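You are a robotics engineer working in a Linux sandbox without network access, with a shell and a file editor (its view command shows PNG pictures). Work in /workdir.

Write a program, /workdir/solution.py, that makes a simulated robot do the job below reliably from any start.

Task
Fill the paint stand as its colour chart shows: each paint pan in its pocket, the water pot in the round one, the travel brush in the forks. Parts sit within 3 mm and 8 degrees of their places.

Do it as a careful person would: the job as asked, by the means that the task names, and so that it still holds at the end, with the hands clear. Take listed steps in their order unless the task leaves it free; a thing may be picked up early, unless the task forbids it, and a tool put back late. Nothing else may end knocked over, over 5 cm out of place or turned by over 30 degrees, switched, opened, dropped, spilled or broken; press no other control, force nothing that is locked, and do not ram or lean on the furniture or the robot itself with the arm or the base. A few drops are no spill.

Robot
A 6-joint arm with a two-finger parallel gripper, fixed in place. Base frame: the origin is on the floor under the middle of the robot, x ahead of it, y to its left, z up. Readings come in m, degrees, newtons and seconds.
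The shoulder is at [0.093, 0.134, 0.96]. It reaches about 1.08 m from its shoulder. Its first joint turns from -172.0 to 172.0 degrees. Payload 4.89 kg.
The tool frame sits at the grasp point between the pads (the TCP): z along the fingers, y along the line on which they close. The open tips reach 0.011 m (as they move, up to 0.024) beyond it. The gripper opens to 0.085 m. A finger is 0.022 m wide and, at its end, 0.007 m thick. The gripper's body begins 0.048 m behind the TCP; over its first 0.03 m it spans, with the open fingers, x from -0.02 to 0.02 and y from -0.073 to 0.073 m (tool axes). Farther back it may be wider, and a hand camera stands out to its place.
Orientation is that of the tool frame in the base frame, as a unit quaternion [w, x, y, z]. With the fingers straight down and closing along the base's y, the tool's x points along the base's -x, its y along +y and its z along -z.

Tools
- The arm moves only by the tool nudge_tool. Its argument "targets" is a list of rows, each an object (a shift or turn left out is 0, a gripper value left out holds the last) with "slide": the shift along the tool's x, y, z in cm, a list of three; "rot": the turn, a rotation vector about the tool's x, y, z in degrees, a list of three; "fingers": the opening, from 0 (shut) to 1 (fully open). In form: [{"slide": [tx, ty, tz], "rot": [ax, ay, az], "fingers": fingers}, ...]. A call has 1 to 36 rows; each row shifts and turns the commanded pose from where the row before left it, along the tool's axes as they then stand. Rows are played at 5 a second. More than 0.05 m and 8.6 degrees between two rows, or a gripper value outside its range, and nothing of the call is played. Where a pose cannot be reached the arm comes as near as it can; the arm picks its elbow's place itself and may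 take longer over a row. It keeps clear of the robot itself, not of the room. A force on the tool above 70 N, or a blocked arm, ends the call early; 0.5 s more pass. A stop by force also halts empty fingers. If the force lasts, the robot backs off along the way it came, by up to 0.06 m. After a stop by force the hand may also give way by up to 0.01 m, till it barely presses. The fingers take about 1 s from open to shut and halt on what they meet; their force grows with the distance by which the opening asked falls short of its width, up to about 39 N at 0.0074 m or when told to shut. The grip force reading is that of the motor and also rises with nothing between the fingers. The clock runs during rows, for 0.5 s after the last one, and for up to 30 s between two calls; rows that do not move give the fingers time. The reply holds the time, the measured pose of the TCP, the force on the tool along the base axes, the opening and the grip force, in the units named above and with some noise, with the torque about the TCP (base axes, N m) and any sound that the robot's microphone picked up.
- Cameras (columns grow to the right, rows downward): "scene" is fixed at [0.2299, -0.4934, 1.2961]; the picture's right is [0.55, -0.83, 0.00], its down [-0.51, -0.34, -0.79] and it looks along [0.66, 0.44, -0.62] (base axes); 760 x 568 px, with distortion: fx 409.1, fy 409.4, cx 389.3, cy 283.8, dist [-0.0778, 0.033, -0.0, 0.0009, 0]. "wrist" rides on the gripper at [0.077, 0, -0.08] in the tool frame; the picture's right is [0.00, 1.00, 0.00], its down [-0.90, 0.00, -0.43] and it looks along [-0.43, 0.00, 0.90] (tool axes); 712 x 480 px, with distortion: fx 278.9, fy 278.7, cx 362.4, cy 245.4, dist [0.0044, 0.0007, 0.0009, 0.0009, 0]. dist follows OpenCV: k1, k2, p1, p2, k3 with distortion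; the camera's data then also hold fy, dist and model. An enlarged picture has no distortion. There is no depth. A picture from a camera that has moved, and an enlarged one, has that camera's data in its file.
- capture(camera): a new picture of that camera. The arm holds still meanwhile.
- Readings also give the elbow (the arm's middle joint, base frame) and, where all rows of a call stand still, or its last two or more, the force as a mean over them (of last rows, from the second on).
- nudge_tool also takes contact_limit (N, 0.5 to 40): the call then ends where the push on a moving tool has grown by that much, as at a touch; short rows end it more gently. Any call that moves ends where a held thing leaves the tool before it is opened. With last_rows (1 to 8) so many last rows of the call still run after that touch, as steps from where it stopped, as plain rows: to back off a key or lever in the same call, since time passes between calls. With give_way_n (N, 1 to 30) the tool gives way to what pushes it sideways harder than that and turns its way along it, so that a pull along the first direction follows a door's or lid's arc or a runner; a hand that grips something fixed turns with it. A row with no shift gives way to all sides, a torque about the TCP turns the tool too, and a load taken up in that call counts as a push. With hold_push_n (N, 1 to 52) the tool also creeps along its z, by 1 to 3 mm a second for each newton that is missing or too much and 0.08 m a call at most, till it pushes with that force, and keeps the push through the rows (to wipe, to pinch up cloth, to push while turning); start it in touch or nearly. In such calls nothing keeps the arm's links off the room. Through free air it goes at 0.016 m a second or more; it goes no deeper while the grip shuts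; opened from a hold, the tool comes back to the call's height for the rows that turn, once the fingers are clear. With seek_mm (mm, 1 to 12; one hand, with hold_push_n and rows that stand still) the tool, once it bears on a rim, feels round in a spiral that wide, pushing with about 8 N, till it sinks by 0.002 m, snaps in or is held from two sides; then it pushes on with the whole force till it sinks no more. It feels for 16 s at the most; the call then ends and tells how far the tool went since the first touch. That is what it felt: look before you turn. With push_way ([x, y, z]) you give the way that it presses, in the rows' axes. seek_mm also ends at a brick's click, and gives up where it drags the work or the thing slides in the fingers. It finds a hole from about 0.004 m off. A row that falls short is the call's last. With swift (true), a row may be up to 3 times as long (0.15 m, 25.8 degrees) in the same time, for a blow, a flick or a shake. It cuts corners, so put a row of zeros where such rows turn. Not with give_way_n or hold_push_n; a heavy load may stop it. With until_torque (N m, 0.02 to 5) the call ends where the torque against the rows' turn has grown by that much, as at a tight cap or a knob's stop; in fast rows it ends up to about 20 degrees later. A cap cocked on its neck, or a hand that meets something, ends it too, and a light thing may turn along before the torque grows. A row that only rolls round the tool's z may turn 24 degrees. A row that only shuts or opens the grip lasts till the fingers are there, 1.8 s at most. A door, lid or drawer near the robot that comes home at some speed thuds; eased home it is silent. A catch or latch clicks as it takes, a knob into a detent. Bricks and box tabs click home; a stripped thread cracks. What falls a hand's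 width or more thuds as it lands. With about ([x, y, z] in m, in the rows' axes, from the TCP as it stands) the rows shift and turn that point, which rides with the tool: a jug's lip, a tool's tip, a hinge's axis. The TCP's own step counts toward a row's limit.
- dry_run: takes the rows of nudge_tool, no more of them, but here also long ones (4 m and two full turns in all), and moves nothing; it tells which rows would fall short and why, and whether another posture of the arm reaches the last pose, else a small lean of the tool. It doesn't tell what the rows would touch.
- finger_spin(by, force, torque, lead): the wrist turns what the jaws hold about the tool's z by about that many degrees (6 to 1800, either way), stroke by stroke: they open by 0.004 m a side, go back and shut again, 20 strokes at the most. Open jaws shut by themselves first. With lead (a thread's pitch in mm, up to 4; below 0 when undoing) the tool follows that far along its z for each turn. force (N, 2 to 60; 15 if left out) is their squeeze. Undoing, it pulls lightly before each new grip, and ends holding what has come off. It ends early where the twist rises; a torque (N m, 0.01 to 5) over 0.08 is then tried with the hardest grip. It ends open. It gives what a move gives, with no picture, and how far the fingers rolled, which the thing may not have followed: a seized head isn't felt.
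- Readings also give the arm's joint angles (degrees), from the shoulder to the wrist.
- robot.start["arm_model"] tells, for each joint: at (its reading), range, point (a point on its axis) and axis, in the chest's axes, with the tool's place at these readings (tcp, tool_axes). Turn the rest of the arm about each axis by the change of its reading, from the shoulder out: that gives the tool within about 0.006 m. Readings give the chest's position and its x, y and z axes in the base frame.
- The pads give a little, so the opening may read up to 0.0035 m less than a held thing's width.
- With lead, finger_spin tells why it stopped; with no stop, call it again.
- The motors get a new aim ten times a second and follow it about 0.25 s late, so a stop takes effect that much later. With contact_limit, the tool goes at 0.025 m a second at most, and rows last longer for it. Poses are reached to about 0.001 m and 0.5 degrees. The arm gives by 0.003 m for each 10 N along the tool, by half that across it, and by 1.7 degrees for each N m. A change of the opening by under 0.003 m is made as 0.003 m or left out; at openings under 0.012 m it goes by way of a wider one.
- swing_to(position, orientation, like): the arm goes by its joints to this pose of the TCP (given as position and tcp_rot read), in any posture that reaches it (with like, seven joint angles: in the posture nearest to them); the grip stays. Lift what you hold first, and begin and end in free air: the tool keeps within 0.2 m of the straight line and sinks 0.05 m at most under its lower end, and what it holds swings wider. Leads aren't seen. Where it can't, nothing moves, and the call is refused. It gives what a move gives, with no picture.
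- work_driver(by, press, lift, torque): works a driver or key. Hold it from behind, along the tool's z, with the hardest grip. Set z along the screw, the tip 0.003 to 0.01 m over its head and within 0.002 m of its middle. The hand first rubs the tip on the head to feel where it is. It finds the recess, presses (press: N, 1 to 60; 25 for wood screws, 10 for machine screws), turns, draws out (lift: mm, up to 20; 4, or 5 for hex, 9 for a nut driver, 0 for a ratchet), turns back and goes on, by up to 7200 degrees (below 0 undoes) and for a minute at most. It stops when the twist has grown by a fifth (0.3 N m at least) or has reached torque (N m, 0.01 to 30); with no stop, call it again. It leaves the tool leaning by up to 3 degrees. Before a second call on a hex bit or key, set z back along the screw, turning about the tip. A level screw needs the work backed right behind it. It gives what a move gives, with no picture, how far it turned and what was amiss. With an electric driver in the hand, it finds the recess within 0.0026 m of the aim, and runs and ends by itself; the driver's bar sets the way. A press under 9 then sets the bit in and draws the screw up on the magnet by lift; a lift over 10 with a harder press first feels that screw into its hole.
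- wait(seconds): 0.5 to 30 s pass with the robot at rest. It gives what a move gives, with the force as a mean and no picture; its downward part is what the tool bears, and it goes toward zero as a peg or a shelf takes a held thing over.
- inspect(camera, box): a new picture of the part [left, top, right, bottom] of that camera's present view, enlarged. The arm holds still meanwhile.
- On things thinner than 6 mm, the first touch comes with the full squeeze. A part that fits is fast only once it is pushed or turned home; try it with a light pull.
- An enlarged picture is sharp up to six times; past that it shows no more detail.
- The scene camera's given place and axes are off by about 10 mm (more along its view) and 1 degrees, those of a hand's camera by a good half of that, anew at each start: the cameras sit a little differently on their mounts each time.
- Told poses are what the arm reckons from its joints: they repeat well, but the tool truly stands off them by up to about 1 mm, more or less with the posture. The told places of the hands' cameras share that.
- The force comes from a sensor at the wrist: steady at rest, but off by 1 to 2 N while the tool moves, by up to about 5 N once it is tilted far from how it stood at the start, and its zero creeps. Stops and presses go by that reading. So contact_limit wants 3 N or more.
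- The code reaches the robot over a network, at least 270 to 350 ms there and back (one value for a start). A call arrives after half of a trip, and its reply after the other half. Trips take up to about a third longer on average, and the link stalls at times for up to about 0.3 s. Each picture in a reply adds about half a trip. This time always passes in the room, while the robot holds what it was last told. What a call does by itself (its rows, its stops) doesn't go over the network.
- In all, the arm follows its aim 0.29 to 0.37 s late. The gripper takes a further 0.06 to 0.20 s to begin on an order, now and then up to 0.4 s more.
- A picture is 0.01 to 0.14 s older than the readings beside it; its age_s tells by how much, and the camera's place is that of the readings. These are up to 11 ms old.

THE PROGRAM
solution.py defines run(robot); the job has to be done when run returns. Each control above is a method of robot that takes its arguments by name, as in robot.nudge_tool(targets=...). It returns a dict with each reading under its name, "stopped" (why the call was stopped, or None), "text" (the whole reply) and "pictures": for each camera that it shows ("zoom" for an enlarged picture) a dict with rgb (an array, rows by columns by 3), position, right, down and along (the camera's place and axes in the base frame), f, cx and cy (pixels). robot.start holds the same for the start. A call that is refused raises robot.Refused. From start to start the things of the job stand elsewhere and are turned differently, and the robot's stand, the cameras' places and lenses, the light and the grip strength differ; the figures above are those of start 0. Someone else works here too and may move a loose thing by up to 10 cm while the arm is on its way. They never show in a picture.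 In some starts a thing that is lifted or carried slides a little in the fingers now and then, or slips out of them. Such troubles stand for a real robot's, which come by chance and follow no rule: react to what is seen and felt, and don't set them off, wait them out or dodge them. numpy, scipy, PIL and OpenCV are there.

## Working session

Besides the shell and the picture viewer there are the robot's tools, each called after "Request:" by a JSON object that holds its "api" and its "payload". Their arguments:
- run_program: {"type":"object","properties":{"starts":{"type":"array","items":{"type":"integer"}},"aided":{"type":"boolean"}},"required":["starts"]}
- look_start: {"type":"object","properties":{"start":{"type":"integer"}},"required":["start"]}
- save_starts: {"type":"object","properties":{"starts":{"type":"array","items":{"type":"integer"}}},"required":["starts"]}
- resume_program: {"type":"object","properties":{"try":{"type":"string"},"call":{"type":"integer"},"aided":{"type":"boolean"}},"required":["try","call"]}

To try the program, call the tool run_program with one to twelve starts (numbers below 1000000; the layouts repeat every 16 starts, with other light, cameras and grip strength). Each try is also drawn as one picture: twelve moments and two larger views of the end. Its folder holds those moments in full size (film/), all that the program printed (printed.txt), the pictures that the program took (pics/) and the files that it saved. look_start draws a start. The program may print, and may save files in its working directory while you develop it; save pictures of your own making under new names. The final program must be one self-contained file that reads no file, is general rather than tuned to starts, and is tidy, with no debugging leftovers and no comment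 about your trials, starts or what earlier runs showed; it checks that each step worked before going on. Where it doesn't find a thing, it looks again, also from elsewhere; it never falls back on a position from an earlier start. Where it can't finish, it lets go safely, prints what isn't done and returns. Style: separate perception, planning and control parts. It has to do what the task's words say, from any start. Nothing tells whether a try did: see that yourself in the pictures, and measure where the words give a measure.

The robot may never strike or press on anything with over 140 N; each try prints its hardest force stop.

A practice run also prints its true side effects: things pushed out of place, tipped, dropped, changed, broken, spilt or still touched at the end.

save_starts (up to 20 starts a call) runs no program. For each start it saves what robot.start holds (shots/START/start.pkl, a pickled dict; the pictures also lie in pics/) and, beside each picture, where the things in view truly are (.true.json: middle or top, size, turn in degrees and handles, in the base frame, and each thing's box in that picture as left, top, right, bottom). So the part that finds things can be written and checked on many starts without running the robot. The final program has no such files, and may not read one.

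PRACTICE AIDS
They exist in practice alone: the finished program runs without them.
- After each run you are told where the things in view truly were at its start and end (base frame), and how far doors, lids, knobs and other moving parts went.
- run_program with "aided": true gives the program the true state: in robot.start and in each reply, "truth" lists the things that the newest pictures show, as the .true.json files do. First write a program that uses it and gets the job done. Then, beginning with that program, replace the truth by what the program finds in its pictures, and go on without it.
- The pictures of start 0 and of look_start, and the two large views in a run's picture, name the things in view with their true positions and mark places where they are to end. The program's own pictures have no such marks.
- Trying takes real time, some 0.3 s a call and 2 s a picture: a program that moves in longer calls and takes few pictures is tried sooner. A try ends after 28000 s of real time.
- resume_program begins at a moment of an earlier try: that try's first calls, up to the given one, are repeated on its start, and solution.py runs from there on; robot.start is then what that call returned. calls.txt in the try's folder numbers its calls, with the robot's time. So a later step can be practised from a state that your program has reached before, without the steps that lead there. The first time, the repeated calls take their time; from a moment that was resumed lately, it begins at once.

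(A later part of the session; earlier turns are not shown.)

```bash
cd /workdir; cat dev/src/5_job.py
```

```text
# =============================================================================
# The job
# =============================================================================

class Scout:
    """Moves the hand camera about to keep the scene up to date."""
    BENCH_HEIGHTS = (0.77, 0.73, 0.81)
    LOOKOUTS = [(0.74, -0.04, 1.11), (0.72, 0.04, 1.11), (0.70, 0.25, 1.11), (0.70, -0.33, 1.11),
                (0.55, 0.0, 1.11), (0.84, 0.0, 1.11)]

    def __init__(self, pilot):
        self.pilot, self.arm, self.scene, self.chain = pilot, pilot.arm, pilot.scene, pilot.arm.chain

    def look_from(self, tool, points=None, margin=0):
        self.pilot.travel(tool, settle=2)
        if not self.arm.held_width and self.arm.opening < Hand.WIDEST - 5 * MM:
            self.arm.open_to(Hand.WIDEST)
        return self.arm.look(points, margin)

    def overviews(self):
        for lookout in self.LOOKOUTS:
            yield self.look_from(self.chain.eased(self.chain.tool_at(np.array(lookout), -Z, 0)))

    def stand_views(self, count, enlarged=True):
        """Views of the stand from different sides."""
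        for tool in calibration_viewpoints(self.chain, self.arm.mount, self.scene.stand, count):
            yield self.look_from(tool, apply(self.scene.stand, Stand.EXTENT) if enlarged else None, margin=20)

    # --- the stand -----------------------------------------------------------

    def survey(self):
        """Finds the stand, calibrates the camera on it, reads the chart and finds the parts."""
        for overview in self.overviews():
            stands = (find_stand(overview, height) for height in self.BENCH_HEIGHTS)
            stand = next((stand for stand in stands if stand is not None), None)
            if stand is not None and self.study_stand(stand):
                overview.pose = overview.told @ self.arm.mount_error
                for _ in self.sweep([board[:3, 3] for board in self.boards_in(overview)]):
                    if all(part.pose is not None for part in self.scene.parts):
                        break
                return
        raise NotFound("the paint stand was not found")

    def study_stand(self, stand):
        self.scene.set_stand(stand)
        sights = [(view, find_stand(view, stand[2, 3])) for view in self.stand_views(6)]
        views, stands = ([sight[k] for sight in sights if sight[1] is not None] for k in (0, 1))
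        stand = calibrate(views, stands) if len(views) >= 4 else None
        shades = None if stand is None else read_chart(views, stand)
        if shades is None:
            return False
        self.arm.mount_error = inverse(views[0].told) @ views[0].pose
        self.scene.set_stand(stand)
        for part, shade in zip(self.scene.parts, shades):
            part.shade = shade
        return True

    def track_stand(self, view):
        """Refines the stand's pose from a view. Returns whether it was seen where it was thought to be."""
        scene, load = self.scene, self.pilot.load()
        screens = [part.solid for part in scene.missing() if part.pose is not None]
        screens += [load.moved(view.tool)] if load else []
        stand = see_stand(view, scene.stand, scene.contents(), screens)
        if stand is not None:
            scene.move_stand(stand)
        return stand is not None

    def locate_stand(self, view):
        """Makes sure of the stand's pose: from this view, or, if it has been moved, from others."""
        if self.track_stand(view):
            return
        scene = self.scene
        for view in itertools.chain([self.arm.look()], self.overviews()):
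            if self.track_stand(view):
                return
            stand = find_stand(view, scene.stand[2, 3], scene.contents())
            if stand is not None:
                scene.move_stand(stand)
                self.track_stand(view)
                return
        raise NotFound("the paint stand is no longer found")

    def clutter(self):
        scene = self.scene
        views = list(self.stand_views(3, enlarged=False))
        self.locate_stand(views[-1])
        return find_clutter(views, (*scene.stand[:2, 3], scene.table), scene.obstacles()[1:])

    # --- the parts -----------------------------------------------------------

    def boards_in(self, view):
        return find_boards(view, self.scene.table + Board.THICK, [self.scene.chart()])

    def observe(self, view, shape, height, around=None, radius=0.3):
        """Updates the poses of the loose parts of one shape that a view shows, and returns those parts."""
        scene, seen = self.scene, []
        sightings = find_parts(view, shape, height, partial(scene.rest_heights, shape), [scene.chart()], around, radius)
        parts = [part for part in scene.parts if part.shape is shape]
        sightings = [sighting for sighting in sightings
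                     if all(distance(sighting.pose, part.pose) > 8 * MM for part in parts if part.seated)]
        mismatch = np.array([[mismatch_of(sighting, part.shade, part.pose) for sighting in sightings]
                             for part in parts])
        for row, column in zip(*linear_sum_assignment(np.minimum(mismatch, MISMATCH))):
            if mismatch[row, column] < MISMATCH and not parts[row].seated:
                scene.note_part(parts[row], sightings[column].pose)
                seen.append(parts[row])
        if shape is Pot and seen:
            self.arm.cast = colour_cast(view, seen[0].pose)
        return seen

    def sweep(self, likely):
        """Views from above, each taken in: of the likely spots, then all round the stand."""
        scene = self.scene
        spots = [scene.stand[:3, 3] + (x, y, 0) for x in (-0.1, 0.08) for y in np.arange(-2, 3) * 0.2]
        spots.sort(key=lambda spot: np.linalg.norm(spot - self.arm.pose[:3, 3]))
        for spot in likely + spots:
            target = np.r_[spot[:2], scene.table + Board.THICK]
            tool = overhead_viewpoint(self.chain, self.arm.mount, target, 0.26)
            if tool is None:
                continue
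            view = self.look_from(tool, patch(frame(target), 0.24, 0.24, 3))
            self.track_stand(view)
            for shape, height in scene.usual_heights():
                self.observe(view, shape, height)
            for shape in {part.shape for part in scene.parts if part.pose is None}:
                self.observe(view, shape, scene.table + Brush.RADIUS * (shape is Brush))
            for board in self.boards_in(view):
                scene.note_board(board)
            yield view

    def examine(self, part, near, eye):
        """Measures from several sides how a part lies, which may be at about this pose as seen from an eye."""
        scene, shape = self.scene, part.shape
        middle, size = apply(near, shape.SOLID.pose[:3, 3]), 2 * shape.SOLID.half.max() + 0.05
        tools = side_viewpoints(self.chain, self.arm.mount, scene, middle)
        if len(tools) < 2:
            return
        views = [self.look_from(tool, patch(frame(middle), size, size, 3)) for tool in tools]
        sighting = (see_fallen_brush(views, near, eye, scene.screens(part)) if shape is Brush
                    else see_fallen_white(views, shape, middle, scene.shades(), scene.screens(part), scene.table))
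        if sighting is None:
            return
        if sighting.shade is not None:
            part = min(scene.pans(), key=lambda pan: mismatch_of(sighting, pan.shade))
        scene.note_part(part, sighting.pose)
        if scene.lies_level(part):
            self.observe(views[-1], shape, part.pose[2, 3], middle, size)

    def find(self, part):
        """Looks for a part, however it lies."""
        scene, tried = self.scene, []
        part.forget()
        for view in self.sweep([self.arm.pose[:3, 3]]):
            if part.pose is not None and not part.seated:
                self.examine(part, part.pose, view.eye)
            if part.pose is None and part.shape is not Brush:
                for spot in white_spots(view, scene.table, [scene.chart()] + scene.part_solids(), scene.paints())[:3]:
                    if part.pose is None and all(np.linalg.norm(spot - other) > 20 * MM for other in tried):
                        tried.append(spot)
                        self.examine(part, frame(spot) @ inverse(part.shape.SOLID.pose), view.eye)
            if part.pose is not None:
                return
        raise NotFound("it is not found anywhere")

    def still_there(self, part):
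        """Looks at a part and its neighbours from where the hand is. Returns whether it has stayed put."""
        before, scene, level = part.pose, self.scene, self.scene.lies_level(part)
        middle, size = part.solid.pose[:3, 3], 2 * part.shape.SOLID.half.max() + 0.08
        view = self.arm.look(patch(frame(middle), size, size, 3), margin=0)
        for shape, height in scene.usual_heights():
            if shape is not Brush and not (level and shape is part.shape):
                self.observe(view, shape, height, middle, size)
        if level:
            seen = part in self.observe(view, part.shape, before[2, 3], middle, size)
        else:
            fit = fit_freely([view if part.shape is Brush else view.colourless()], part.shape, [before],
                             scene.screens(part))
            part.pose, seen = before, fit.support > 0.55 and distance(fit.pose, before) < 8 * MM
        if not seen:
            self.pilot.back_off()
            self.find(part)
        return seen and distance(part.pose, before) < 6 * MM

    def measure_hold(self):
        pilot = self.pilot
        view = self.arm.look(pilot.load().moved(self.arm.pose).corners(), margin=14)
        pose = see_in_hand(view, pilot.part.shape, view.tool @ pilot.hold.held)
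        if pose is not None:
            pilot.hold = replace(pilot.hold, held=inverse(view.tool) @ pose)

    def sits(self, part, view):
        """Whether a view shows the part in its seat."""
        scene = self.scene
        sighting = see_at_seat(view, part.shape, scene.stand @ part.seat, [scene.chart()] + scene.part_solids([part]))
        if sighting and mismatch_of(sighting, part.shade) < MISMATCH:
            scene.note_part(part, sighting.pose)
            return part.seated
        return False

    def check_seats(self):
        """Looks the stand over, and forgets the parts that no view shows in their seats."""
        doubtful = [part for part in self.scene.parts if part.seated]
        for view in self.stand_views(3):
            self.locate_stand(view)
            doubtful = [part for part in doubtful if not self.sits(part, view)]
            if not doubtful:
                return
        for part in doubtful:
            part.forget()


class Job:
    ROUNDS, ATTEMPTS, SLIDES = 3, 12, 4

    def __init__(self, robot):
        self.arm, self.scene = Arm(robot), Scene()
        self.chain = self.arm.chain
        self.pilot = Pilot(self.arm, self.scene)
        self.scout = Scout(self.pilot)
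        self.slides_left = self.SLIDES
        self.way_back = np.eye(4)       # from the stand to where it was before the hand slid it

    # --- one part ------------------------------------------------------------

    def plan_pick(self, part):
        """The pick, and whether it can go straight on to the seat."""
        direct = part.tilt < 30 and plan_transfer(self.chain, self.scene, part, part.pose, self.pilot.roll())
        stop = direct or plan_rescue(self.chain, self.scene, part, self.pilot.roll())
        if stop is None:
            raise Setback("there is no room or reach to take it")
        return stop, bool(direct)

    def pick(self, part):
        """Takes a part from where it lies. Returns whether the hold suits its seat."""
        arm, pilot, confirmed = self.arm, self.pilot, False
        for _ in range(5):
            stop, direct = self.plan_pick(part)
            way = way_out(stop.tool)
            if abs(arm.opening - stop.opening) > MM:
                arm.open_to(stop.opening)
            if not (confirmed and close(arm.pose, way[-1], 8 * MM, 5)):
                pilot.travel(way[-1])
            if confirmed:
                break
            confirmed = self.scout.still_there(part)
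        else:
            raise Setback("it does not stay where it is seen")
        if not arm.follow(way[2::-1], speed=0.025, guard=5, settle=1):
            raise Setback("the fingers met something on the way down")
        if not arm.grasp(stop.hold.width):
            arm.open_to(max(stop.opening, arm.opening + 5 * MM))
            raise Setback("the fingers did not close on it")
        pilot.part, pilot.hold = part, stop.hold
        part.forget()
        pilot.back_off()
        return direct

    def plan_seating(self, part):
        stop = seat_stop(self.chain, self.scene.stand, part, self.pilot.hold, self.pilot.roll())
        if stop is None:
            raise Setback("it cannot reach its place as it is held")
        return stop

    def line_up(self, part, height):
        """Brings the held part over its seat until a fresh look at both agrees, and returns the stop."""
        pilot, scene = self.pilot, self.scene
        for _ in range(4):
            stop = self.plan_seating(part)
            seat = inverse(scene.stand) @ stop.pose
            pilot.travel(raised(stop.tool, height), speed=0.025, guard=7, settle=3)
            self.scout.measure_hold()
            window = Stand.BASE_SOLID.corners() * (0.75 if part.shape is Pan else 1.3)
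            self.scout.locate_stand(self.arm.look(apply(stop.pose, window)))
            stop = replace(stop, hold=pilot.hold, pose=scene.stand @ seat)
            if close(self.arm.pose, raised(stop.tool, height), 2.5 * MM, 3):
                return stop
        raise Setback("it does not line up with its place")

    def place(self, part):
        """Puts the held part into its seat, lets go and checks it."""
        arm, pilot, scene = self.arm, self.pilot, self.scene
        sinks = HANDLING[part.shape].sinks
        hover = sinks + 11 * MM
        gate = frame(scene.stand[:3, :3] @ (0, -45 * MM, hover + 25 * MM)) @ self.plan_seating(part).tool
        pilot.travel(self.chain.eased(gate), speed=0.15)
        self.scout.locate_stand(arm.look(apply(scene.stand, Stand.BASE_SOLID.corners())))
        for _ in range(3):
            stop = self.line_up(part, hover)
            tool, left = stop.tool, hover
            if arm.follow([raised(tool, hover - 2 * MM), raised(tool, sinks + 2 * MM)], 0.025, guard=5, settle=1):
                left = pilot.lower(tool)
            if 1.5 * MM < left < sinks + 1.5 * MM:
                left = (arm.feel_in() - tool)[2, 3]
            if left < 1.5 * MM:
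                break
            arm.follow([raised(tool, hover)], speed=0.03)
        else:
            raise Setback("it does not go in")
        arm.open_to(stop.opening)
        pilot.back_off()
        view = arm.look(apply(stop.pose, Stand.BASE_SOLID.corners() * 0.75))
        part.pose, part.seated = stop.pose, True
        self.scout.track_stand(view)
        if not self.scout.sits(part, view):
            self.scout.find(part)
        if not part.seated:
            raise Setback("it does not sit in its place")

    def set_down(self, here=False):
        """Leaves the held part on a free spot; if there is none, or if told so, on what lies under the hand."""
        arm, pilot, part = self.arm, self.pilot, self.pilot.part
        stop = None if here else plan_set_down(self.chain, self.scene, part, pilot.hold, arm.pose)
        if stop:
            pilot.travel(way_out(stop.tool)[-1], speed=0.15)
        depth = (arm.pose if stop is None else stop.tool)[2, 3] - self.scene.table
        if stop is None or arm.follow(way_out(stop.tool)[1:2], speed=0.025, guard=5):
            if arm.follow([raised(arm.pose, -depth - 10 * MM)], speed=0.008, guard=4):
                raise Setback("there is nothing under it to set it on")
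        part.pose = arm.pose @ pilot.hold.held
        arm.open_to(stop.opening if stop else pilot.hold.width + 5 * MM)
        pilot.back_off()
        if part.tilt > 4:
            part.forget()

    def recover(self):
        """After a setback: gets the hand empty and clear."""
        for here in (False, False, True):
            try:
                if self.arm.held_width and not self.pilot.load():
                    self.arm.open_to(30 * MM)
                self.pilot.back_off()
                if self.pilot.load():
                    self.set_down(here)
                return
            except Setback as setback:
                print(f"While letting go: {setback}.")

    def fit(self, part):
        """Gets one part into its seat, unless the same thing keeps going wrong."""
        fell, reasons = False, []
        for _ in range(self.ATTEMPTS):
            try:
                if fell:
                    self.scout.check_seats()
                    fell = False
                self.bring_seats_in_reach()
                if part.pose is None:
                    self.scout.find(part)
                if not part.seated and not self.pick(part):
                    self.set_down()
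                    continue
                if not part.seated:
                    self.place(part)
                return
            except Setback as setback:
                print(f"Setback with {part.name}: {setback}.")
                part.forget()
                self.recover()
                fell = isinstance(setback, Slip)
                reasons += [] if fell else [str(setback)]
                if isinstance(setback, NotFound) or reasons.count(str(setback)) == 3:
                    return

    # --- the stand -----------------------------------------------------------

    def slide_stand(self, way):
        """Takes the stand by the top of its chart and slides it along a way over the table."""
        arm, pilot, scene = self.arm, self.pilot, self.scene
        pinch, back = plan_pinch(self.chain, way), shift(z=-PINCH_BACK)
        arm.open_to(30 * MM)
        pilot.travel(way[0] @ pinch @ back, settle=2)
        self.scout.locate_stand(arm.look())
        if not close(scene.stand @ pinch @ back, arm.pose, 4 * MM, 3):
            return
        if not arm.follow([way[0] @ pinch], speed=0.025, guard=5, settle=1):
            raise Setback("the fingers met something on the way to the chart")
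        pilot.part = None
        if arm.grasp(Stand.CHART_THICK):
            arm.follow([pose @ pinch for pose in way[1:]], speed=0.025, guard=14, settle=1)
            scene.move_stand(arm.pose @ inverse(pinch))
            self.way_back = inverse(scene.stand) @ way[0] @ self.way_back
        arm.open_to(30 * MM)
        arm.follow([arm.pose @ back], speed=0.05)
        self.scout.locate_stand(next(self.scout.stand_views(1)))

    def bring_seats_in_reach(self):
        scene = self.scene
        while self.slides_left and out_of_reach(self.chain, scene.stand, scene.missing()):
            self.slides_left -= 1
            goal = plan_slide(self.chain, scene, self.scout.clutter())
            if goal is None:
                self.slides_left = 0
            else:
                self.slide_stand(sliding(scene.stand, goal))

    def stand_is_back(self):
        return close(self.way_back, np.eye(4), 25 * MM, 20)

    def slide_stand_back(self):
        """Slides the stand towards where it stood, as far as the way is free."""
        self.scout.locate_stand(next(self.scout.stand_views(1)))
        way = sliding(self.scene.stand, self.scene.stand @ self.way_back)
        while way and not (slide_is_free(self.scene, way) and plan_pinch(self.chain, way) is not None):
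            way.pop()
        if len(way) > 1:
            self.slide_stand(way)

    def put_stand_back(self):
        for _ in range(3):
            if not self.stand_is_back():
                self.attempt(self.slide_stand_back)

    # --- all of it -----------------------------------------------------------

    def attempt(self, step):
        """Takes a step with the stand. Returns whether it went without a setback."""
        try:
            step()
            return True
        except Setback as setback:
            print(f"Setback with the stand: {setback}.")
            self.recover()
            return False

    def fill(self):
        """Tries each missing part once: the pans, then the pot, then the brush.

        The brush lies loose in its forks, so the stand goes back before it wherever the reach allows."""
        scene, tried = self.scene, []
        while waiting := [part for part in scene.missing() if part not in tried]:
            waiting = [part for part in waiting if part.shape is waiting[0].shape]
            part = easiest(self.chain, scene, waiting, self.pilot.roll())
            home = scene.stand @ self.way_back
            if part.shape is Brush and not out_of_reach(self.chain.with_margin(), home, scene.missing()):
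                self.put_stand_back()
            self.fit(part)
            tried.append(part)

    def wind_up(self):
        """Puts the stand back and looks it over from clear above. Returns what is not done."""
        self.put_stand_back()
        undone = [] if self.stand_is_back() else ["sliding the stand back"]
        undone += [] if self.attempt(self.scout.check_seats) else ["the last check"]
        return [part.name for part in self.scene.missing()] + undone

    def run(self):
        try:
            self.scout.survey()
        except Setback as setback:
            print(f"Nothing is done: {setback}.")
            return
        for _ in range(self.ROUNDS):
            self.fill()
            undone = self.wind_up()
            if not undone:
                print("The stand is filled.")
                return
        print(f"Not done: {', '.join(undone)}.")


def run(robot):
    Job(robot).run()
```

```bash
cd /workdir; sed -n 1,330p dev/src/2_perception.py
```

```text
# =============================================================================
# Perception
# =============================================================================

GAMMA = 2.0
WHITE = 0.85     # the least whiteness of the pans' and the pot's walls


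def whiteness(colours):
    return colours.min(axis=-1) / (colours.max(axis=-1) + 3)


def warmth(colours):
    """Well below 0 for the blue table, about 0 for white and above that for wood."""
    return (colours[..., 0] - colours[..., 2]) / (colours[..., 0] + colours[..., 2] + 10)


class View:
    """An enlarged, hence undistorted, picture of the hand camera."""

    def __init__(self, picture, tool, opening, mount_error, cast):
        self.image, self.cast = (picture["rgb"] / cast).astype(np.float32), cast
        self.size = np.array(self.image.shape[1::-1])
        self.focal = picture["f"]
        self.centre = np.array([picture["cx"], picture["cy"]])
        self.told = camera_pose(picture)
        self.tool, self.opening = tool, opening
        self.pose = self.told @ mount_error

    @property
    def eye(self):
        return self.pose[:3, 3]

    def pixels(self, local):
        """Where points given in the camera's own axes appear."""
        return self.focal * local[..., :2] / np.maximum(local[..., 2:], 1e-3) + self.centre

    def project(self, points):
        return self.pixels(apply(inverse(self.pose), points))

    def holds(self, pixels, border=2):
        return np.all((pixels >= border) & (pixels < self.size - border), axis=-1)

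    def sample(self, pixels):
        grid = np.atleast_3d(pixels).reshape(-1, pixels.shape[-2], 2).astype(np.float32)
        colours = cv2.remap(self.image, grid, None, cv2.INTER_LINEAR, borderMode=cv2.BORDER_REPLICATE)
        return colours.reshape(pixels.shape[:-1] + (3,))

    def colour(self, points):
        return np.median(self.sample(self.project(points)), axis=0)

    def hidden(self, points, screens=(), margin=1.5 * MM):
        """Which points are out of the picture, or behind the hand or one of the screens."""
        hidden = ~self.holds(self.project(points))
        hand = [solid.moved(self.tool) for solid in Hand.fingers(self.opening) + Hand.BODY]
        for solid in hand + list(screens):
            hidden |= solid.hides(self.eye, points, margin)
        return hidden

    def colourless(self):
        """The same view with each pixel as light as it is free of colour, so that white things stand out."""
        plain = copy.copy(self)
        plain.image = np.dstack([255 * whiteness(cv2.GaussianBlur(self.image, (0, 0), 1))] * 3)
        return plain

    def ground_at(self, pixels, height):
        rays = np.c_[(pixels - self.centre) / self.focal, np.ones(len(pixels))] @ self.pose[:3, :3].T
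        return self.eye + rays * (height - self.eye[2]) / np.minimum(rays[:, 2:], -0.3)


def camera_pose(picture):
    axes = np.array([picture["right"], picture["down"], picture["along"]]).T
    return frame(picture["position"], Rotation.from_matrix(axes).as_matrix())


def patch(pose, width, length, count=7):
    """A grid of points on the xy plane of a pose."""
    x, y = np.meshgrid(np.linspace(-width / 2, width / 2, count), np.linspace(-length / 2, length / 2, count))
    return apply(pose, np.c_[x.ravel(), y.ravel(), np.zeros(x.size)])


# --- finding outlines anywhere on a level plane ------------------------------

class PlanView:
    """A picture resampled onto a level plane, as if seen from straight above."""

    def __init__(self, view, height, cell, around=None, radius=0.55):
        corners = view.ground_at(view.size * np.array([(0, 0), (0, 1), (1, 0), (1, 1)]), height)[:, :2]
        around = corners.mean(axis=0) if around is None else around[:2]
        self.low = np.maximum(corners.min(axis=0), around - radius)
        high = np.maximum(np.minimum(corners.max(axis=0), around + radius), self.low + 8 * cell)
        x, y = np.meshgrid(*(np.arange(a, b, cell) for a, b in zip(self.low, high)), indexing="ij")
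        self.height, self.cell = height, cell
        self.points = np.stack([x, y, np.full_like(x, height)], axis=-1)
        pixels = view.project(self.points).astype(np.float32)
        blur = 0.45 * cell * view.focal / abs(view.eye[2] - height)
        self.image = cv2.remap(cv2.GaussianBlur(view.image, (0, 0), blur), pixels, None,
                               cv2.INTER_LINEAR, borderMode=cv2.BORDER_REPLICATE)
        self.seen = view.holds(pixels)

    def edge_field(self):
        """Edge strength (0 to 1) and doubled edge direction as complex numbers."""
        image = np.log(self.image + 20)
        slope = cv2.Sobel(image, -1, 0, 1) + 1j * cv2.Sobel(image, -1, 1, 0)
        edges = np.mean((slope / 8) ** 2, axis=2) * self.seen
        edges = edges / (np.abs(edges) + 0.025 ** 2)
        return cv2.GaussianBlur(edges.real, (0, 0), 0.7) + 1j * cv2.GaussianBlur(edges.imag, (0, 0), 0.7)

    def search(self, pattern, yaw_range, count, allowed=True):
        """The level poses at which a flat outline meets the most edges, best first."""
        extent = np.linalg.norm(pattern.points[:, :2], axis=1).max() / self.cell
        rows, columns = self.seen.shape
        shape = [fft.next_fast_len(int(n + extent) + 2) for n in (rows, columns)]
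        spectrum = fft.fft2(self.edge_field().astype(np.complex64), shape)
        best, best_yaw = np.full((rows, columns), -1.0), np.zeros((rows, columns))
        for yaw in np.arange(0, max(yaw_range, 1), min(2 / extent / DEG, 8)):
            turned = pattern.moved(turn(Z, yaw))
            normal = turned.along[:, 1] - 1j * turned.along[:, 0]
            kernel = np.zeros(shape, np.complex64)
            np.add.at(kernel, tuple(np.round(turned.points[:, :2] / self.cell).astype(int).T), normal ** 2)
            score = fft.ifft2(spectrum * np.conj(fft.fft2(kernel))).real[:rows, :columns] / len(normal)
            best_yaw[score > best] = yaw
            best = np.maximum(best, score)
        best *= self.seen & allowed
        peaks = np.argwhere((best == maximum_filter(best, int(extent / 3) * 2 + 1)) & (best > 0.15))
        peaks = sorted(map(tuple, peaks), key=lambda peak: -best[peak])[:count]
        return [frame(self.points[peak]) @ turn(Z, best_yaw[peak]) for peak in peaks]


# --- fitting outlines to a fraction of a pixel -------------------------------

def find_edges(view, outline, reach):
    """Searches across each sample of an outline, given in the camera's axes.

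    Returns the pixels of the edges, their normals, and their strengths (0 where none was found)."""
    start = view.pixels(outline.points)
    along = unit(view.pixels(outline.points + 0.1 * MM * outline.along) - start)
    normal = along[:, ::-1] * (1, -1)
    towards = view.pixels(outline.points + 0.1 * MM * outline.across) - start
    normal *= np.where(np.sum(towards * normal, axis=1) < 0, -1, 1)[:, None]
    span = max(reach * view.focal / np.median(outline.points[:, 2]), 1.5)
    offsets = np.arange(-np.ceil(span) - 3, np.ceil(span) + 3.1, 0.5)
    track = start[:, None] + offsets[:, None] * normal[:, None]
    profile = np.mean([view.sample(track + side * along[:, None]) for side in (-2, -1, 0, 1, 2)], axis=0)
    level = profile.mean(axis=(1, 2), keepdims=True) + 1
    light = level * (profile / level) ** GAMMA / GAMMA
    slope = 2 * gaussian_filter1d(light, 1.5, axis=1, order=1)
    change = np.einsum("nsc,nc->ns", slope, outline.tint)
    change = np.where(outline.signed[:, None], change, np.abs(change))
    change = np.where(outline.tint.any(axis=1)[:, None], change, np.linalg.norm(slope, axis=2) / 1.7)
    crest = (change >= np.roll(change, 1, axis=1)) & (change >= np.roll(change, -1, axis=1))
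    rating = change * crest * (np.abs(offsets) <= span) * (1 - 0.4 * (offsets / span) ** 2)
    rating /= gaussian_filter1d(profile.mean(axis=2), 1.5, axis=1) + 5
    best = np.clip(rating.argmax(axis=1), 1, len(offsets) - 2)
    index = np.arange(len(best))
    before, peak, after = (change[index, best + k] for k in (-1, 0, 1))
    offset = offsets[best] + np.clip(0.25 * (before - after) / np.minimum(before - 2 * peak + after, -1e-6),
                                     -0.5, 0.5)
    found = (rating[index, best] > 0) & (peak > 1.0 + 0.01 * level.ravel())
    return start + offset[:, None] * normal, normal, peak * (found & view.holds(start, span + 3))


@dataclass
class Fit:
    pose: np.ndarray
    support: float          # the share of the seen outline that lies on edges
    seen: float             # the share of the outline that was in view
    contrast: float = 0.0   # like support, but faint edges count for less
    mount_step: np.ndarray = field(default_factory=lambda: np.eye(4))


def fit_outline(views, outline_from, pose, spread, reaches, screens=(), mount_spread=0.0, margin=1.5 * MM):
    """Moves a pose until the outline lies on the edges in all the views.

    spread: how far the pose may be off, along (m) and about (radians) its own axes.
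    mount_spread: the same for the camera on the hand, which is then fitted too.
    reaches: how far to look for edges, round by round."""
    spreads = np.r_[spread, np.zeros(6) + mount_spread]
    free = np.flatnonzero(spreads)
    steps = np.zeros(12)

    def in_camera(view, steps):
        return inverse(view.pose @ twist(steps[6:])) @ pose @ twist(steps[:6])

    def misses(sights, steps):
        return np.concatenate([
            np.sum((view.pixels(apply(in_camera(view, steps), points)) - edge) * normal, axis=1) * scale
            for view, points, edge, normal, scale in sights])

    for reach in reaches:
        sights, strengths, seen, total = [], [], 0, 0
        for view in views:
            local = in_camera(view, steps)
            outline = outline_from(inverse(local)[:3, 3])
            total += len(outline.points)
            outline = outline.where(~view.hidden(apply(view.pose @ local, outline.points), screens, margin))
            seen += len(outline.points)
            if len(outline.points):
                moved = outline.moved(local)
                edge, normal, strength = find_edges(view, moved, reach)
                found = strength > 0
                strengths.extend(strength[found])
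                sights.append((view, outline.points[found], edge[found], normal[found],
                               moved.points[found, 2] / view.focal))
        count = len(strengths)
        if count < 12:
            return Fit(pose, 0.0, 0.0)
        grain = np.median(np.concatenate([sight[4] for sight in sights]))
        noise = max(reach / 5, 0.4 * grain)
        trust = min(1.0, 40 * len(views) / count) / noise ** 2
        for _ in range(4):
            miss = misses(sights, steps)
            slopes = np.column_stack([(misses(sights, steps + 1e-6 * np.eye(12)[k]) - miss) / 1e-6
                                      for k in free])
            weighted = slopes.T * (trust / (1 + (miss / noise) ** 2))
            prior = 1 / spreads[free] ** 2
            steps[free] -= np.linalg.solve(weighted @ slopes + np.diag(prior),
                                           weighted @ miss + prior * steps[free])
    on_edge = np.abs(misses(sights, steps)) < max(grain, 0.65 * reaches[-1], 0.3 * MM)
    contrast = np.sum(on_edge * np.array(strengths) / np.add(strengths, 6))
    return Fit(pose @ twist(steps[:6]), on_edge.sum() / seen, seen / total, contrast / seen, twist(steps[6:]))


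def spread_of(x, y, z, about_x, about_y, about_z):
    """Millimetres and degrees as a spread for fit_outline."""
    return np.array([x * MM, y * MM, z * MM, about_x * DEG, about_y * DEG, about_z * DEG])


def narrowing(widest, narrowest=0.7):
    """Search reaches that shrink from round to round, from millimetres."""
    rounds = int(np.ceil(np.log(widest / narrowest) / np.log(1.6))) + 1
    return np.r_[np.geomspace(widest, narrowest, rounds), narrowest] * MM


# --- the stand, its chart and the boards -------------------------------------

def find_stand(view, height, contents=()):
    """The pose of the stand, wherever it is in a view, or None. It is known by its pockets, or by the pans in them."""
    pans = [Pan.PATTERN.moved(part.pose) for part in contents if part.shape is Pan]
    pattern, rise, least_warmth = ((pans, Pan.HEIGHT - Stand.POCKET_DEPTH, 0.02) if len(pans) > 7
                                   else (Stand.empty_recesses(contents) + [Stand.BORDER], 0, 0.08))
    plan = PlanView(view, height + rise, 2 * MM)
    wood = cv2.blur(warmth(plan.image), (31, 31)) > least_warmth
    outline = partial(Stand.outline, contents=contents, with_paints=False)
    fits = [fit_outline([view], outline, raised(pose, -rise), spread_of(9, 9, 20, 0.7, 0.7, 5), narrowing(6, 1.2))
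            for pose in plan.search(Outline.join(pattern), 360, 6, wood)]
    fits = [fit for fit in fits if fit.support > 0.7 and fit.seen > 0.25]
    return max(fits, key=lambda fit: fit.support * np.sqrt(fit.seen)).pose if fits else None


def see_stand(view, near, contents, screens):
    """The pose of the stand if a view shows it within a few millimetres of this one, or None.

    From afar the paints merge with their rims; then most of the stand itself has to be seen."""
    for with_paints, least_support, least_seen in ((True, 0.68, 0.1), (False, 0.85, 0.45)):
        fits = [fit_outline([view], partial(Stand.outline, contents=contents, with_paints=with_paints), near,
                            spread_of(reach, reach, 0.3, 0.15, 0.15, reach / 2), narrowing(reach, 0.8), screens)
                for reach in (2, 5)]
        best = fits[1] if fits[1].support > fits[0].support + 0.05 else fits[0]
        if best.support > least_support and best.seen > least_seen:
            return best.pose
    return None


def calibrate(views, stands):
    """Fits the stand and the camera's mount to views from different sides, and corrects the views.

    stands: the stand's pose as each view alone gives it. Returns its pose, or None if they disagree."""
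    def disagreement(steps):
        mount, stand = twist(steps[:6]), stands[0] @ twist(steps[6:])
        gaps = [inverse(stand) @ view.pose @ mount @ inverse(view.pose) @ seen
                for view, seen in zip(views, stands)]
        return np.concatenate([np.r_[gap[:3, 3] / MM, 2 * rotation_between(np.eye(4), gap)] for gap in gaps])

    steps = least_squares(disagreement, np.zeros(12), x_scale=MM, loss="soft_l1").x
    for view in views:
        view.pose = view.pose @ twist(steps[:6])
    fit = fit_outline(views, Stand.outline, stands[0] @ twist(steps[6:]), spread_of(9, 9, 9, 1, 1, 2),
                      narrowing(2.5), mount_spread=spread_of(5, 5, 5, 1, 1, 1))
    for view in views:
        view.pose = view.pose @ fit.mount_step
    checks = [fit_outline([view], Stand.outline, fit.pose, spread_of(1, 1, 1, 0.3, 0.3, 0.3), narrowing(1.2))
              for view in views]
    agreed = all(check.support > 0.75 and distance(check.pose, fit.pose) < 1.5 * MM for check in checks)
    return fit.pose if agreed else None


def find_boards(view, height, screens):
    plan = PlanView(view, height, 2.5 * MM)
    wood = cv2.blur(warmth(plan.image), (41, 41)) > 0
    boards = []
    for pose in plan.search(Board.PATTERN, 90, 8, wood):
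        fit = fit_outline([view], Board.outline, pose, spread_of(9, 9, 0, 0, 0, 5), narrowing(8, 2), screens)
        if fit.support > 0.7 and fit.seen > 0.4 and all(distance(fit.pose, b) > 0.1 for b in boards):
            boards.append(fit.pose)
    return boards


def find_clutter(views, around, screens):
    """The points of the table round a place, 5 mm apart, that are seen not to be bare."""
    points = patch(frame(around), 0.6, 0.6, 121)
    votes = sum(np.where(warmth(view.sample(view.project(points))) < -0.2, 1, -1) * ~view.hidden(points, screens)
                for view in views)
    return points[votes < 0]


def tone(shades):
    """Shades (colours as shares of white) in numbers that depend little on the light: lightness and two chromas."""
    red, green, blue = np.minimum(shades, 1.2).T
    level = np.max([red, green, blue], axis=0) + 0.25
    return np.array([0.3 * (red + green + blue), (red - green) / level, ((red + green) / 2 - blue) / level]).T


def shade_gap(seen, printed):
    """How far a paint is from a swatch, allowing for glare that may veil the paint."""
    glare = np.linspace(0, 0.45, 7)
    veiled = printed + glare[:, None] * (1 - printed)
    return np.min(np.linalg.norm(tone(veiled) - tone(seen), axis=1) + 0.2 * glare)


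def read_chart(views, stand):
    """The shades of the chart's swatches in the order of the pockets, or None if one is not seen."""
    shades = []
    for swatch in Stand.SWATCHES:
        pose = stand @ Stand.CHART @ swatch
        paint = patch(pose, 16 * MM, 24 * MM)
        paper = np.vstack([patch(pose @ shift(x=side * 15.5 * MM), 2 * MM, 24 * MM) for side in (-1, 1)])
        readings = [view.colour(paint) / view.colour(paper) for view in views
```

```bash
cd /workdir; sed -n 330,800p dev/src/2_perception.py
```

```text
        readings = [view.colour(paint) / view.colour(paper) for view in views
                    if unit(apply(inverse(pose), view.eye))[2] > 0.15
                    and not view.hidden(np.vstack([paint, paper]), margin=4 * MM).any()]
        if not readings:
            return None
        shades.append(np.median(readings, axis=0))
    return shades


# --- the loose parts ---------------------------------------------------------

@dataclass
class Sighting:
    pose: np.ndarray
    support: float
    shade: np.ndarray = None


MISMATCH = 0.26     # from here on, a sighting is not taken for a part


def mismatch_of(sighting, shade, last_seen=None):
    """How badly a sighting suits a part: by its outline, its shade, and how far it would have had to move."""
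    mismatch = MISMATCH * (1 - sighting.support) + (0 if shade is None else shade_gap(sighting.shade, shade))
    moved = 0.05 if last_seen is None else distance(sighting.pose, last_seen)
    return 0.5 * mismatch if moved < 6 * MM else mismatch + 0.1 * (moved > 0.12)


def like_handle(colours):
    """The brush's handle is a dark, dull blue."""
    return (np.abs(warmth(colours) + 0.18) < 0.2) & (colours.max(axis=-1) < 170)


def brush_colours_suit(view, pose, screens):
    """Whether a view shows the dark handle, the bright ferrule and the brown hair, as far as it can."""
    stretches = [patch(pose @ shift(x=middle * MM), length * MM, width * MM)
                 for middle, length, width in ((0, 80, 6), (55, 14, 4), (73, 10, 3))]
    handle, ferrule, hair = (view.colour(points) for points in stretches)
    tests = [like_handle(handle), whiteness(ferrule) > 0.7 and ferrule.mean() > 1.3 * handle.mean(),
             warmth(hair) > 0.15]
    shown = [test for test, points in zip(tests, stretches) if view.hidden(points, screens, 0.0).mean() < 0.4]
    return len(shown) > 1 and all(shown)


def paint_colour(view, pose):
    return view.colour(patch(pose @ shift(z=Pan.HEIGHT), 9 * MM, 16 * MM))


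def pot_colour(view, pose):
    return view.colour(apply(pose @ shift(z=Pot.HEIGHT), Outline.circle(16.5 * MM, ANY_CHANGE).points))


def colour_cast(view, pot):
    """The tint of light and camera, from the white rim of the pot at this pose."""
    rim = pot_colour(view, pot) * view.cast
    return rim / rim.mean()


def pan_shade(view, pose):
    """The shade of the paint, or None unless it is even and has a white rim."""
    top = pose @ shift(z=Pan.HEIGHT)
    paint = view.sample(view.project(patch(top, 13 * MM, 23 * MM)))
    ring = Outline.rectangle(18.1 * MM, 29.1 * MM, ANY_CHANGE)
    rings = [ring.points + step * MM * ring.across for step in (-0.4, 0, 0.4)]
    rings = view.sample(view.project(apply(top, rings)))
    rim = rings[rings.min(axis=2).argmax(axis=0), np.arange(rings.shape[1])]
    colour = np.median(paint, axis=0)
    white = np.median(rim[np.argsort(rim.min(axis=1))[len(rim) // 2:]], axis=0)
    even = np.percentile(np.abs(paint - colour).max(axis=1), 80) < 25 + 0.12 * colour.max()
    framed = white.min() > 1.08 * colour.min() + 5 and np.percentile(whiteness(rim), 40) > 0.72
    return colour / white if even and framed else None


def see_pan(view, pose, spread, reaches, screens=()):
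    fit = fit_outline([view], partial(Pan.paint_outline, paint_colour(view, pose)), pose, spread, reaches,
                      screens, margin=0.0)
    paint = pan_shade(view, fit.pose) if fit.support > 0.75 and fit.seen > 0.8 else None
    return None if paint is None else Sighting(fit.pose, fit.support, paint)


def see_pot(view, pose, spread, reaches, screens=()):
    fit = fit_outline([view], Pot.outline, pose, spread * (1, 1, 1, 1, 1, 0), reaches, screens)
    white = whiteness(pot_colour(view, fit.pose)) > 0.78
    return Sighting(fit.pose, fit.support) if white and fit.support > 0.6 and fit.seen > 0.5 else None


def see_brush(view, pose, spread, reaches, screens=()):
    fit = fit_outline([view], Brush.outline, pose, spread * (1, 1, 1, 0, 1, 1), reaches, screens)
    suits = fit.support > 0.6 and fit.seen > 0.5 and brush_colours_suit(view, fit.pose, screens)
    return Sighting(fit.pose, fit.support) if suits else None


SEE = {Pan: see_pan, Pot: see_pot, Brush: see_brush}


def see_at_seat(view, shape, seat, screens):
    """A sighting of a part at its seat, or None. The brush is sought all along the forks, in which it can slide."""
    slides = sorted(np.arange(-shape.SLIDE, shape.SLIDE + MM, 3 * MM), key=abs) if shape is Brush else [0]
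    sightings = [SEE[shape](view, seat @ shift(x=slide), spread_of(2, 2, 0, 0, 0, 3), narrowing(1.5), screens)
                 for slide in slides]
    return max(filter(None, sightings), key=lambda sighting: sighting.support, default=None)


def see_resting(view, shape, near, rest_heights, screens):
    """A sighting of an upright part at about this pose, or None.

    Its size tells its distance only roughly; of rest_heights(pose), the heights
    at which it could rest at that place, the nearest is taken if it is near."""
    sighting = SEE[shape](view, near, spread_of(9, 9, 15, 0, 0, 8), narrowing(2.5, 0.8), screens)
    if sighting:
        ray = apply(sighting.pose, shape.PATTERN_HEIGHT * Z) - view.eye
        shares = [(rest - sighting.pose[2, 3]) / ray[2] for rest in rest_heights(sighting.pose)]
        share = min(shares, key=abs)
        if abs(share) < 0.055:
            sighting.pose = frame(share * ray) @ sighting.pose
    return sighting


def find_parts(view, shape, height, rest_heights, screens, around=None, radius=0.3):
    """Sightings of upright parts of one shape whose origin lies at about this height."""
    plan = PlanView(view, height + shape.PATTERN_HEIGHT, 1 * MM, around, radius)
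    allowed = shape is not Brush or like_handle(cv2.blur(plan.image, (3, 3)))
    sightings = []
    for pose in plan.search(shape.PATTERN, shape.YAW_RANGE, 24 if shape is Pan else 4, allowed):
        sighting = see_resting(view, shape, raised(pose, -shape.PATTERN_HEIGHT), rest_heights, screens)
        if sighting and all(distance(sighting.pose, other.pose) > 12 * MM for other in sightings):
            sightings.append(sighting)
    return sightings


# --- parts that have fallen, and may lie in any way --------------------------

def fit_freely(views, shape, poses, screens):
    """The best fit from several first guesses: of the brush by its edges, of a white part by its silhouette."""
    spin = {Pan: (15, 15, 15), Pot: (15, 15, 0), Brush: (0, 15, 15)}[shape]
    fits = [fit_outline(views, shape.outline if shape is Brush else shape.silhouette, pose,
                        spread_of(6, 6, 6, *spin), narrowing(4, 1.5), screens, margin=0.0) for pose in poses]
    return max(fits, key=lambda fit: fit.contrast * np.sqrt(fit.seen))


def white_spots(view, table, screens, paints):
    """Points near which a view shows something white that is not known, the stoutest first.

    screens: the known things that have white on them. paints: their parts that are not white."""
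    plan = PlanView(view, table, 1.5 * MM)
    white = (whiteness(plan.image) > WHITE) & (plan.image.max(axis=-1) > 90) & plan.seen
    points = plan.points[white]
    white[white] = ~view.hidden(points, screens, 3 * MM) | (view.hidden(points, paints, 0.0) & ~view.hidden(points))
    depth = cv2.distanceTransform(white.astype(np.uint8), cv2.DIST_L2, 3) * plan.cell
    count, labels = cv2.connectedComponents((depth > 2 * MM).astype(np.uint8))
    spots = sorted((labels == k for k in range(1, count)), key=lambda spot: -depth[spot].max())
    return [view.ground_at(view.project(plan.points[spot]), table + 18 * MM).mean(axis=0)
            for spot in spots if 20 < spot.sum() * (plan.cell / MM) ** 2 < 2500]


def white_shapes(view):
    """How surely each pixel of a colourless view lies within something white, from 0 to 1."""
    layers = [(view.image[..., 0] > 255 * level).astype(np.uint8) for level in WHITE + np.array([-0.13, -0.07, 0])]
    for layer in layers:
        cv2.drawContours(layer, cv2.findContours(layer, cv2.RETR_EXTERNAL, cv2.CHAIN_APPROX_SIMPLE)[0], -1, 1, -1)
    return np.mean(layers, axis=0, dtype=np.float32)


def white_guesses(views, shape, near, screens, count=12):
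    """The poses near a point at which a part's silhouettes best match what is white in all the views."""
    space = near + np.stack(np.meshgrid(*[np.arange(-24, 25, 2) * MM] * 3), axis=-1).reshape(-1, 3)
    for solid in screens:
        space = space[solid.distance(space) > 2 * MM]
    attitudes = [turn(Z, yaw) @ attitude @ inverse(shape.SOLID.pose)
                 for yaw in range(0, 180, 15) for attitude in shape.ATTITUDES]
    skin, scores = shape.SOLID.skin(5 * MM), np.zeros((len(attitudes), len(space)))
    for view in views:
        scale = np.linalg.norm(near - view.eye) / view.focal / (0.7 * MM)
        white = cv2.resize(white_shapes(view), None, fx=scale, fy=scale, interpolation=cv2.INTER_AREA)
        column, row = np.clip(scale * view.project(space), 0, np.array(white.shape[::-1]) - 1).astype(int).T
        for score, attitude in zip(scores, attitudes):
            hull = scale * (view.project(near + apply(attitude, skin)) - view.project(near)) + 45
            inside = cv2.fillConvexPoly(np.zeros((91, 91), np.float32), cv2.convexHull(np.int32(hull.round())), 1)
            border = cv2.dilate(inside, np.ones((9, 9))) - inside
            score += cv2.filter2D(white, -1, inside / inside.sum() - border / border.sum())[row, column]
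    best = np.argsort(-scores.max(axis=1, initial=0))[:count]
    return [frame(space[scores[k].argmax()]) @ attitudes[k] for k in best
            if scores[k].max(initial=0) > 0.2 * len(views)]


def right_way_up(views, shape, pose, chart):
    """A sighting at this pose or turned over, whichever has the paint or the bore where the views show it.

    It has a shade if the paint lies open to one of the views. chart: the shades of all paints."""
    middle = shape.SOLID.pose
    sightings = [Sighting(pose, 1.0), Sighting(pose @ middle @ turn(Y, 180) @ inverse(middle), 1.0)]
    votes = 0.0
    for view, (side, sighting) in itertools.product(views, zip((1, -1), sightings)):
        top = sighting.pose @ shift(z=shape.HEIGHT)
        facing = unit(apply(inverse(top), view.eye))[2]
        if facing > 0.25 and shape is Pan:
            body = view.sample(view.project(shape.SOLID.moved(pose).skin(3 * MM)))
            seen = view.colour(patch(top, 9 * MM, 16 * MM)) / np.percentile(body.min(axis=1), 90)
            blank = np.linalg.norm(tone(seen) - (np.clip(tone(seen)[0], 0.45, 1), 0, 0))
            votes += side * facing * (blank - np.linalg.norm(tone(seen) - tone(chart), axis=1).min())
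            sighting.shade = seen if facing > 0.7 else sighting.shade
        elif facing > 0.25:
            bore = Outline.circle(Pot.BORE, LIGHTER).moved(inverse(view.pose) @ top)
            votes += side * facing * (np.mean(find_edges(view, bore, MM)[2] > 4) - 0.4)
    return sightings[int(votes < 0)]


def see_fallen_white(views, shape, near, chart, screens, table):
    """A sighting of a pan or the pot that lies near a point, out of views from several sides; or None."""
    plain = [view.colourless() for view in views]
    guesses = white_guesses(plain, shape, near, screens)
    if not guesses:
        return None
    fit = fit_freely(plain, shape, guesses, screens)
    body = shape.SOLID.moved(fit.pose)
    has_room = (body.skin(3 * MM)[:, 2].min() > table - 3 * MM
                and all(solid.distance(body.pose[None, :3, 3])[0] > 0 for solid in screens))
    lies_squarely = np.abs(fit.pose[2, :3]).max() > np.cos(8 * DEG)
    convincing = fit.support > (0.6 if lies_squarely else 0.76) and fit.seen > 0.4
    return right_way_up(views, shape, fit.pose, chart) if has_room and convincing else None


def see_fallen_brush(views, near, eye, screens):
    """The same for the brush, which was seen from an eye at about this pose."""
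    fit = fit_freely(views, Brush, [frame(depth * MM * unit(near[:3, 3] - eye)) @ near @ turn(Y, tilt)
                                    for depth in range(-28, 29, 7) for tilt in (0, -10, 10, -20, 20)], screens)
    suits = any(brush_colours_suit(view, fit.pose, screens) for view in views)
    return Sighting(fit.pose, fit.support) if suits and fit.support > 0.65 and fit.seen > 0.4 else None


# --- parts between the fingers -----------------------------------------------

def see_in_hand(view, shape, expected):
    """The pose of a held part, which may have slid or pivoted between the pads; or None."""
    upright = inverse(frame(expected[:3, 3], view.tool[:3, :3])) @ expected

    def fit_from(start, spread, reaches, **options):
        outline = shape.outline if shape is not Pan else partial(
            Pan.held_outline, paint_colour(view, start @ upright), **options)
        return fit_outline([view], lambda eye: outline(apply(inverse(upright), eye)).moved(upright), start,
                           spread, reaches, margin=0.0)

    as_taken = expected @ inverse(upright)
    best = fit_from(as_taken, spread_of(2, 1, 0.8, 0.3, 1, 0.7), narrowing(2, 0.8))
    if best.support < 0.88 or shape is Brush:
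        slid = [as_taken @ shift(x, 0, z) @ turn(Y, pitch) for x, z, pitch
                in itertools.product(np.arange(-shape.SLIDE, shape.SLIDE + MM, 3 * MM), (0, 4 * MM), (0, -10, 10))]
        rival = max((fit_from(start, spread_of(4, 1, 3, 0.5, 10, 1), narrowing(3, 0.8)) for start in slid),
                    key=lambda fit: fit.contrast * (fit.seen > 0.3))
        best = rival if rival.contrast > best.contrast + 0.04 else best
    if best.support < 0.6:
        return None
    if shape is Pan:
        fine = fit_from(best.pose, spread_of(2, 1, 1.5, 0.3, 2, 0.5), narrowing(1, 0.5), near_end_only=True)
        best = fine if fine.support > 0.85 else best
    return best.pose @ upright
```

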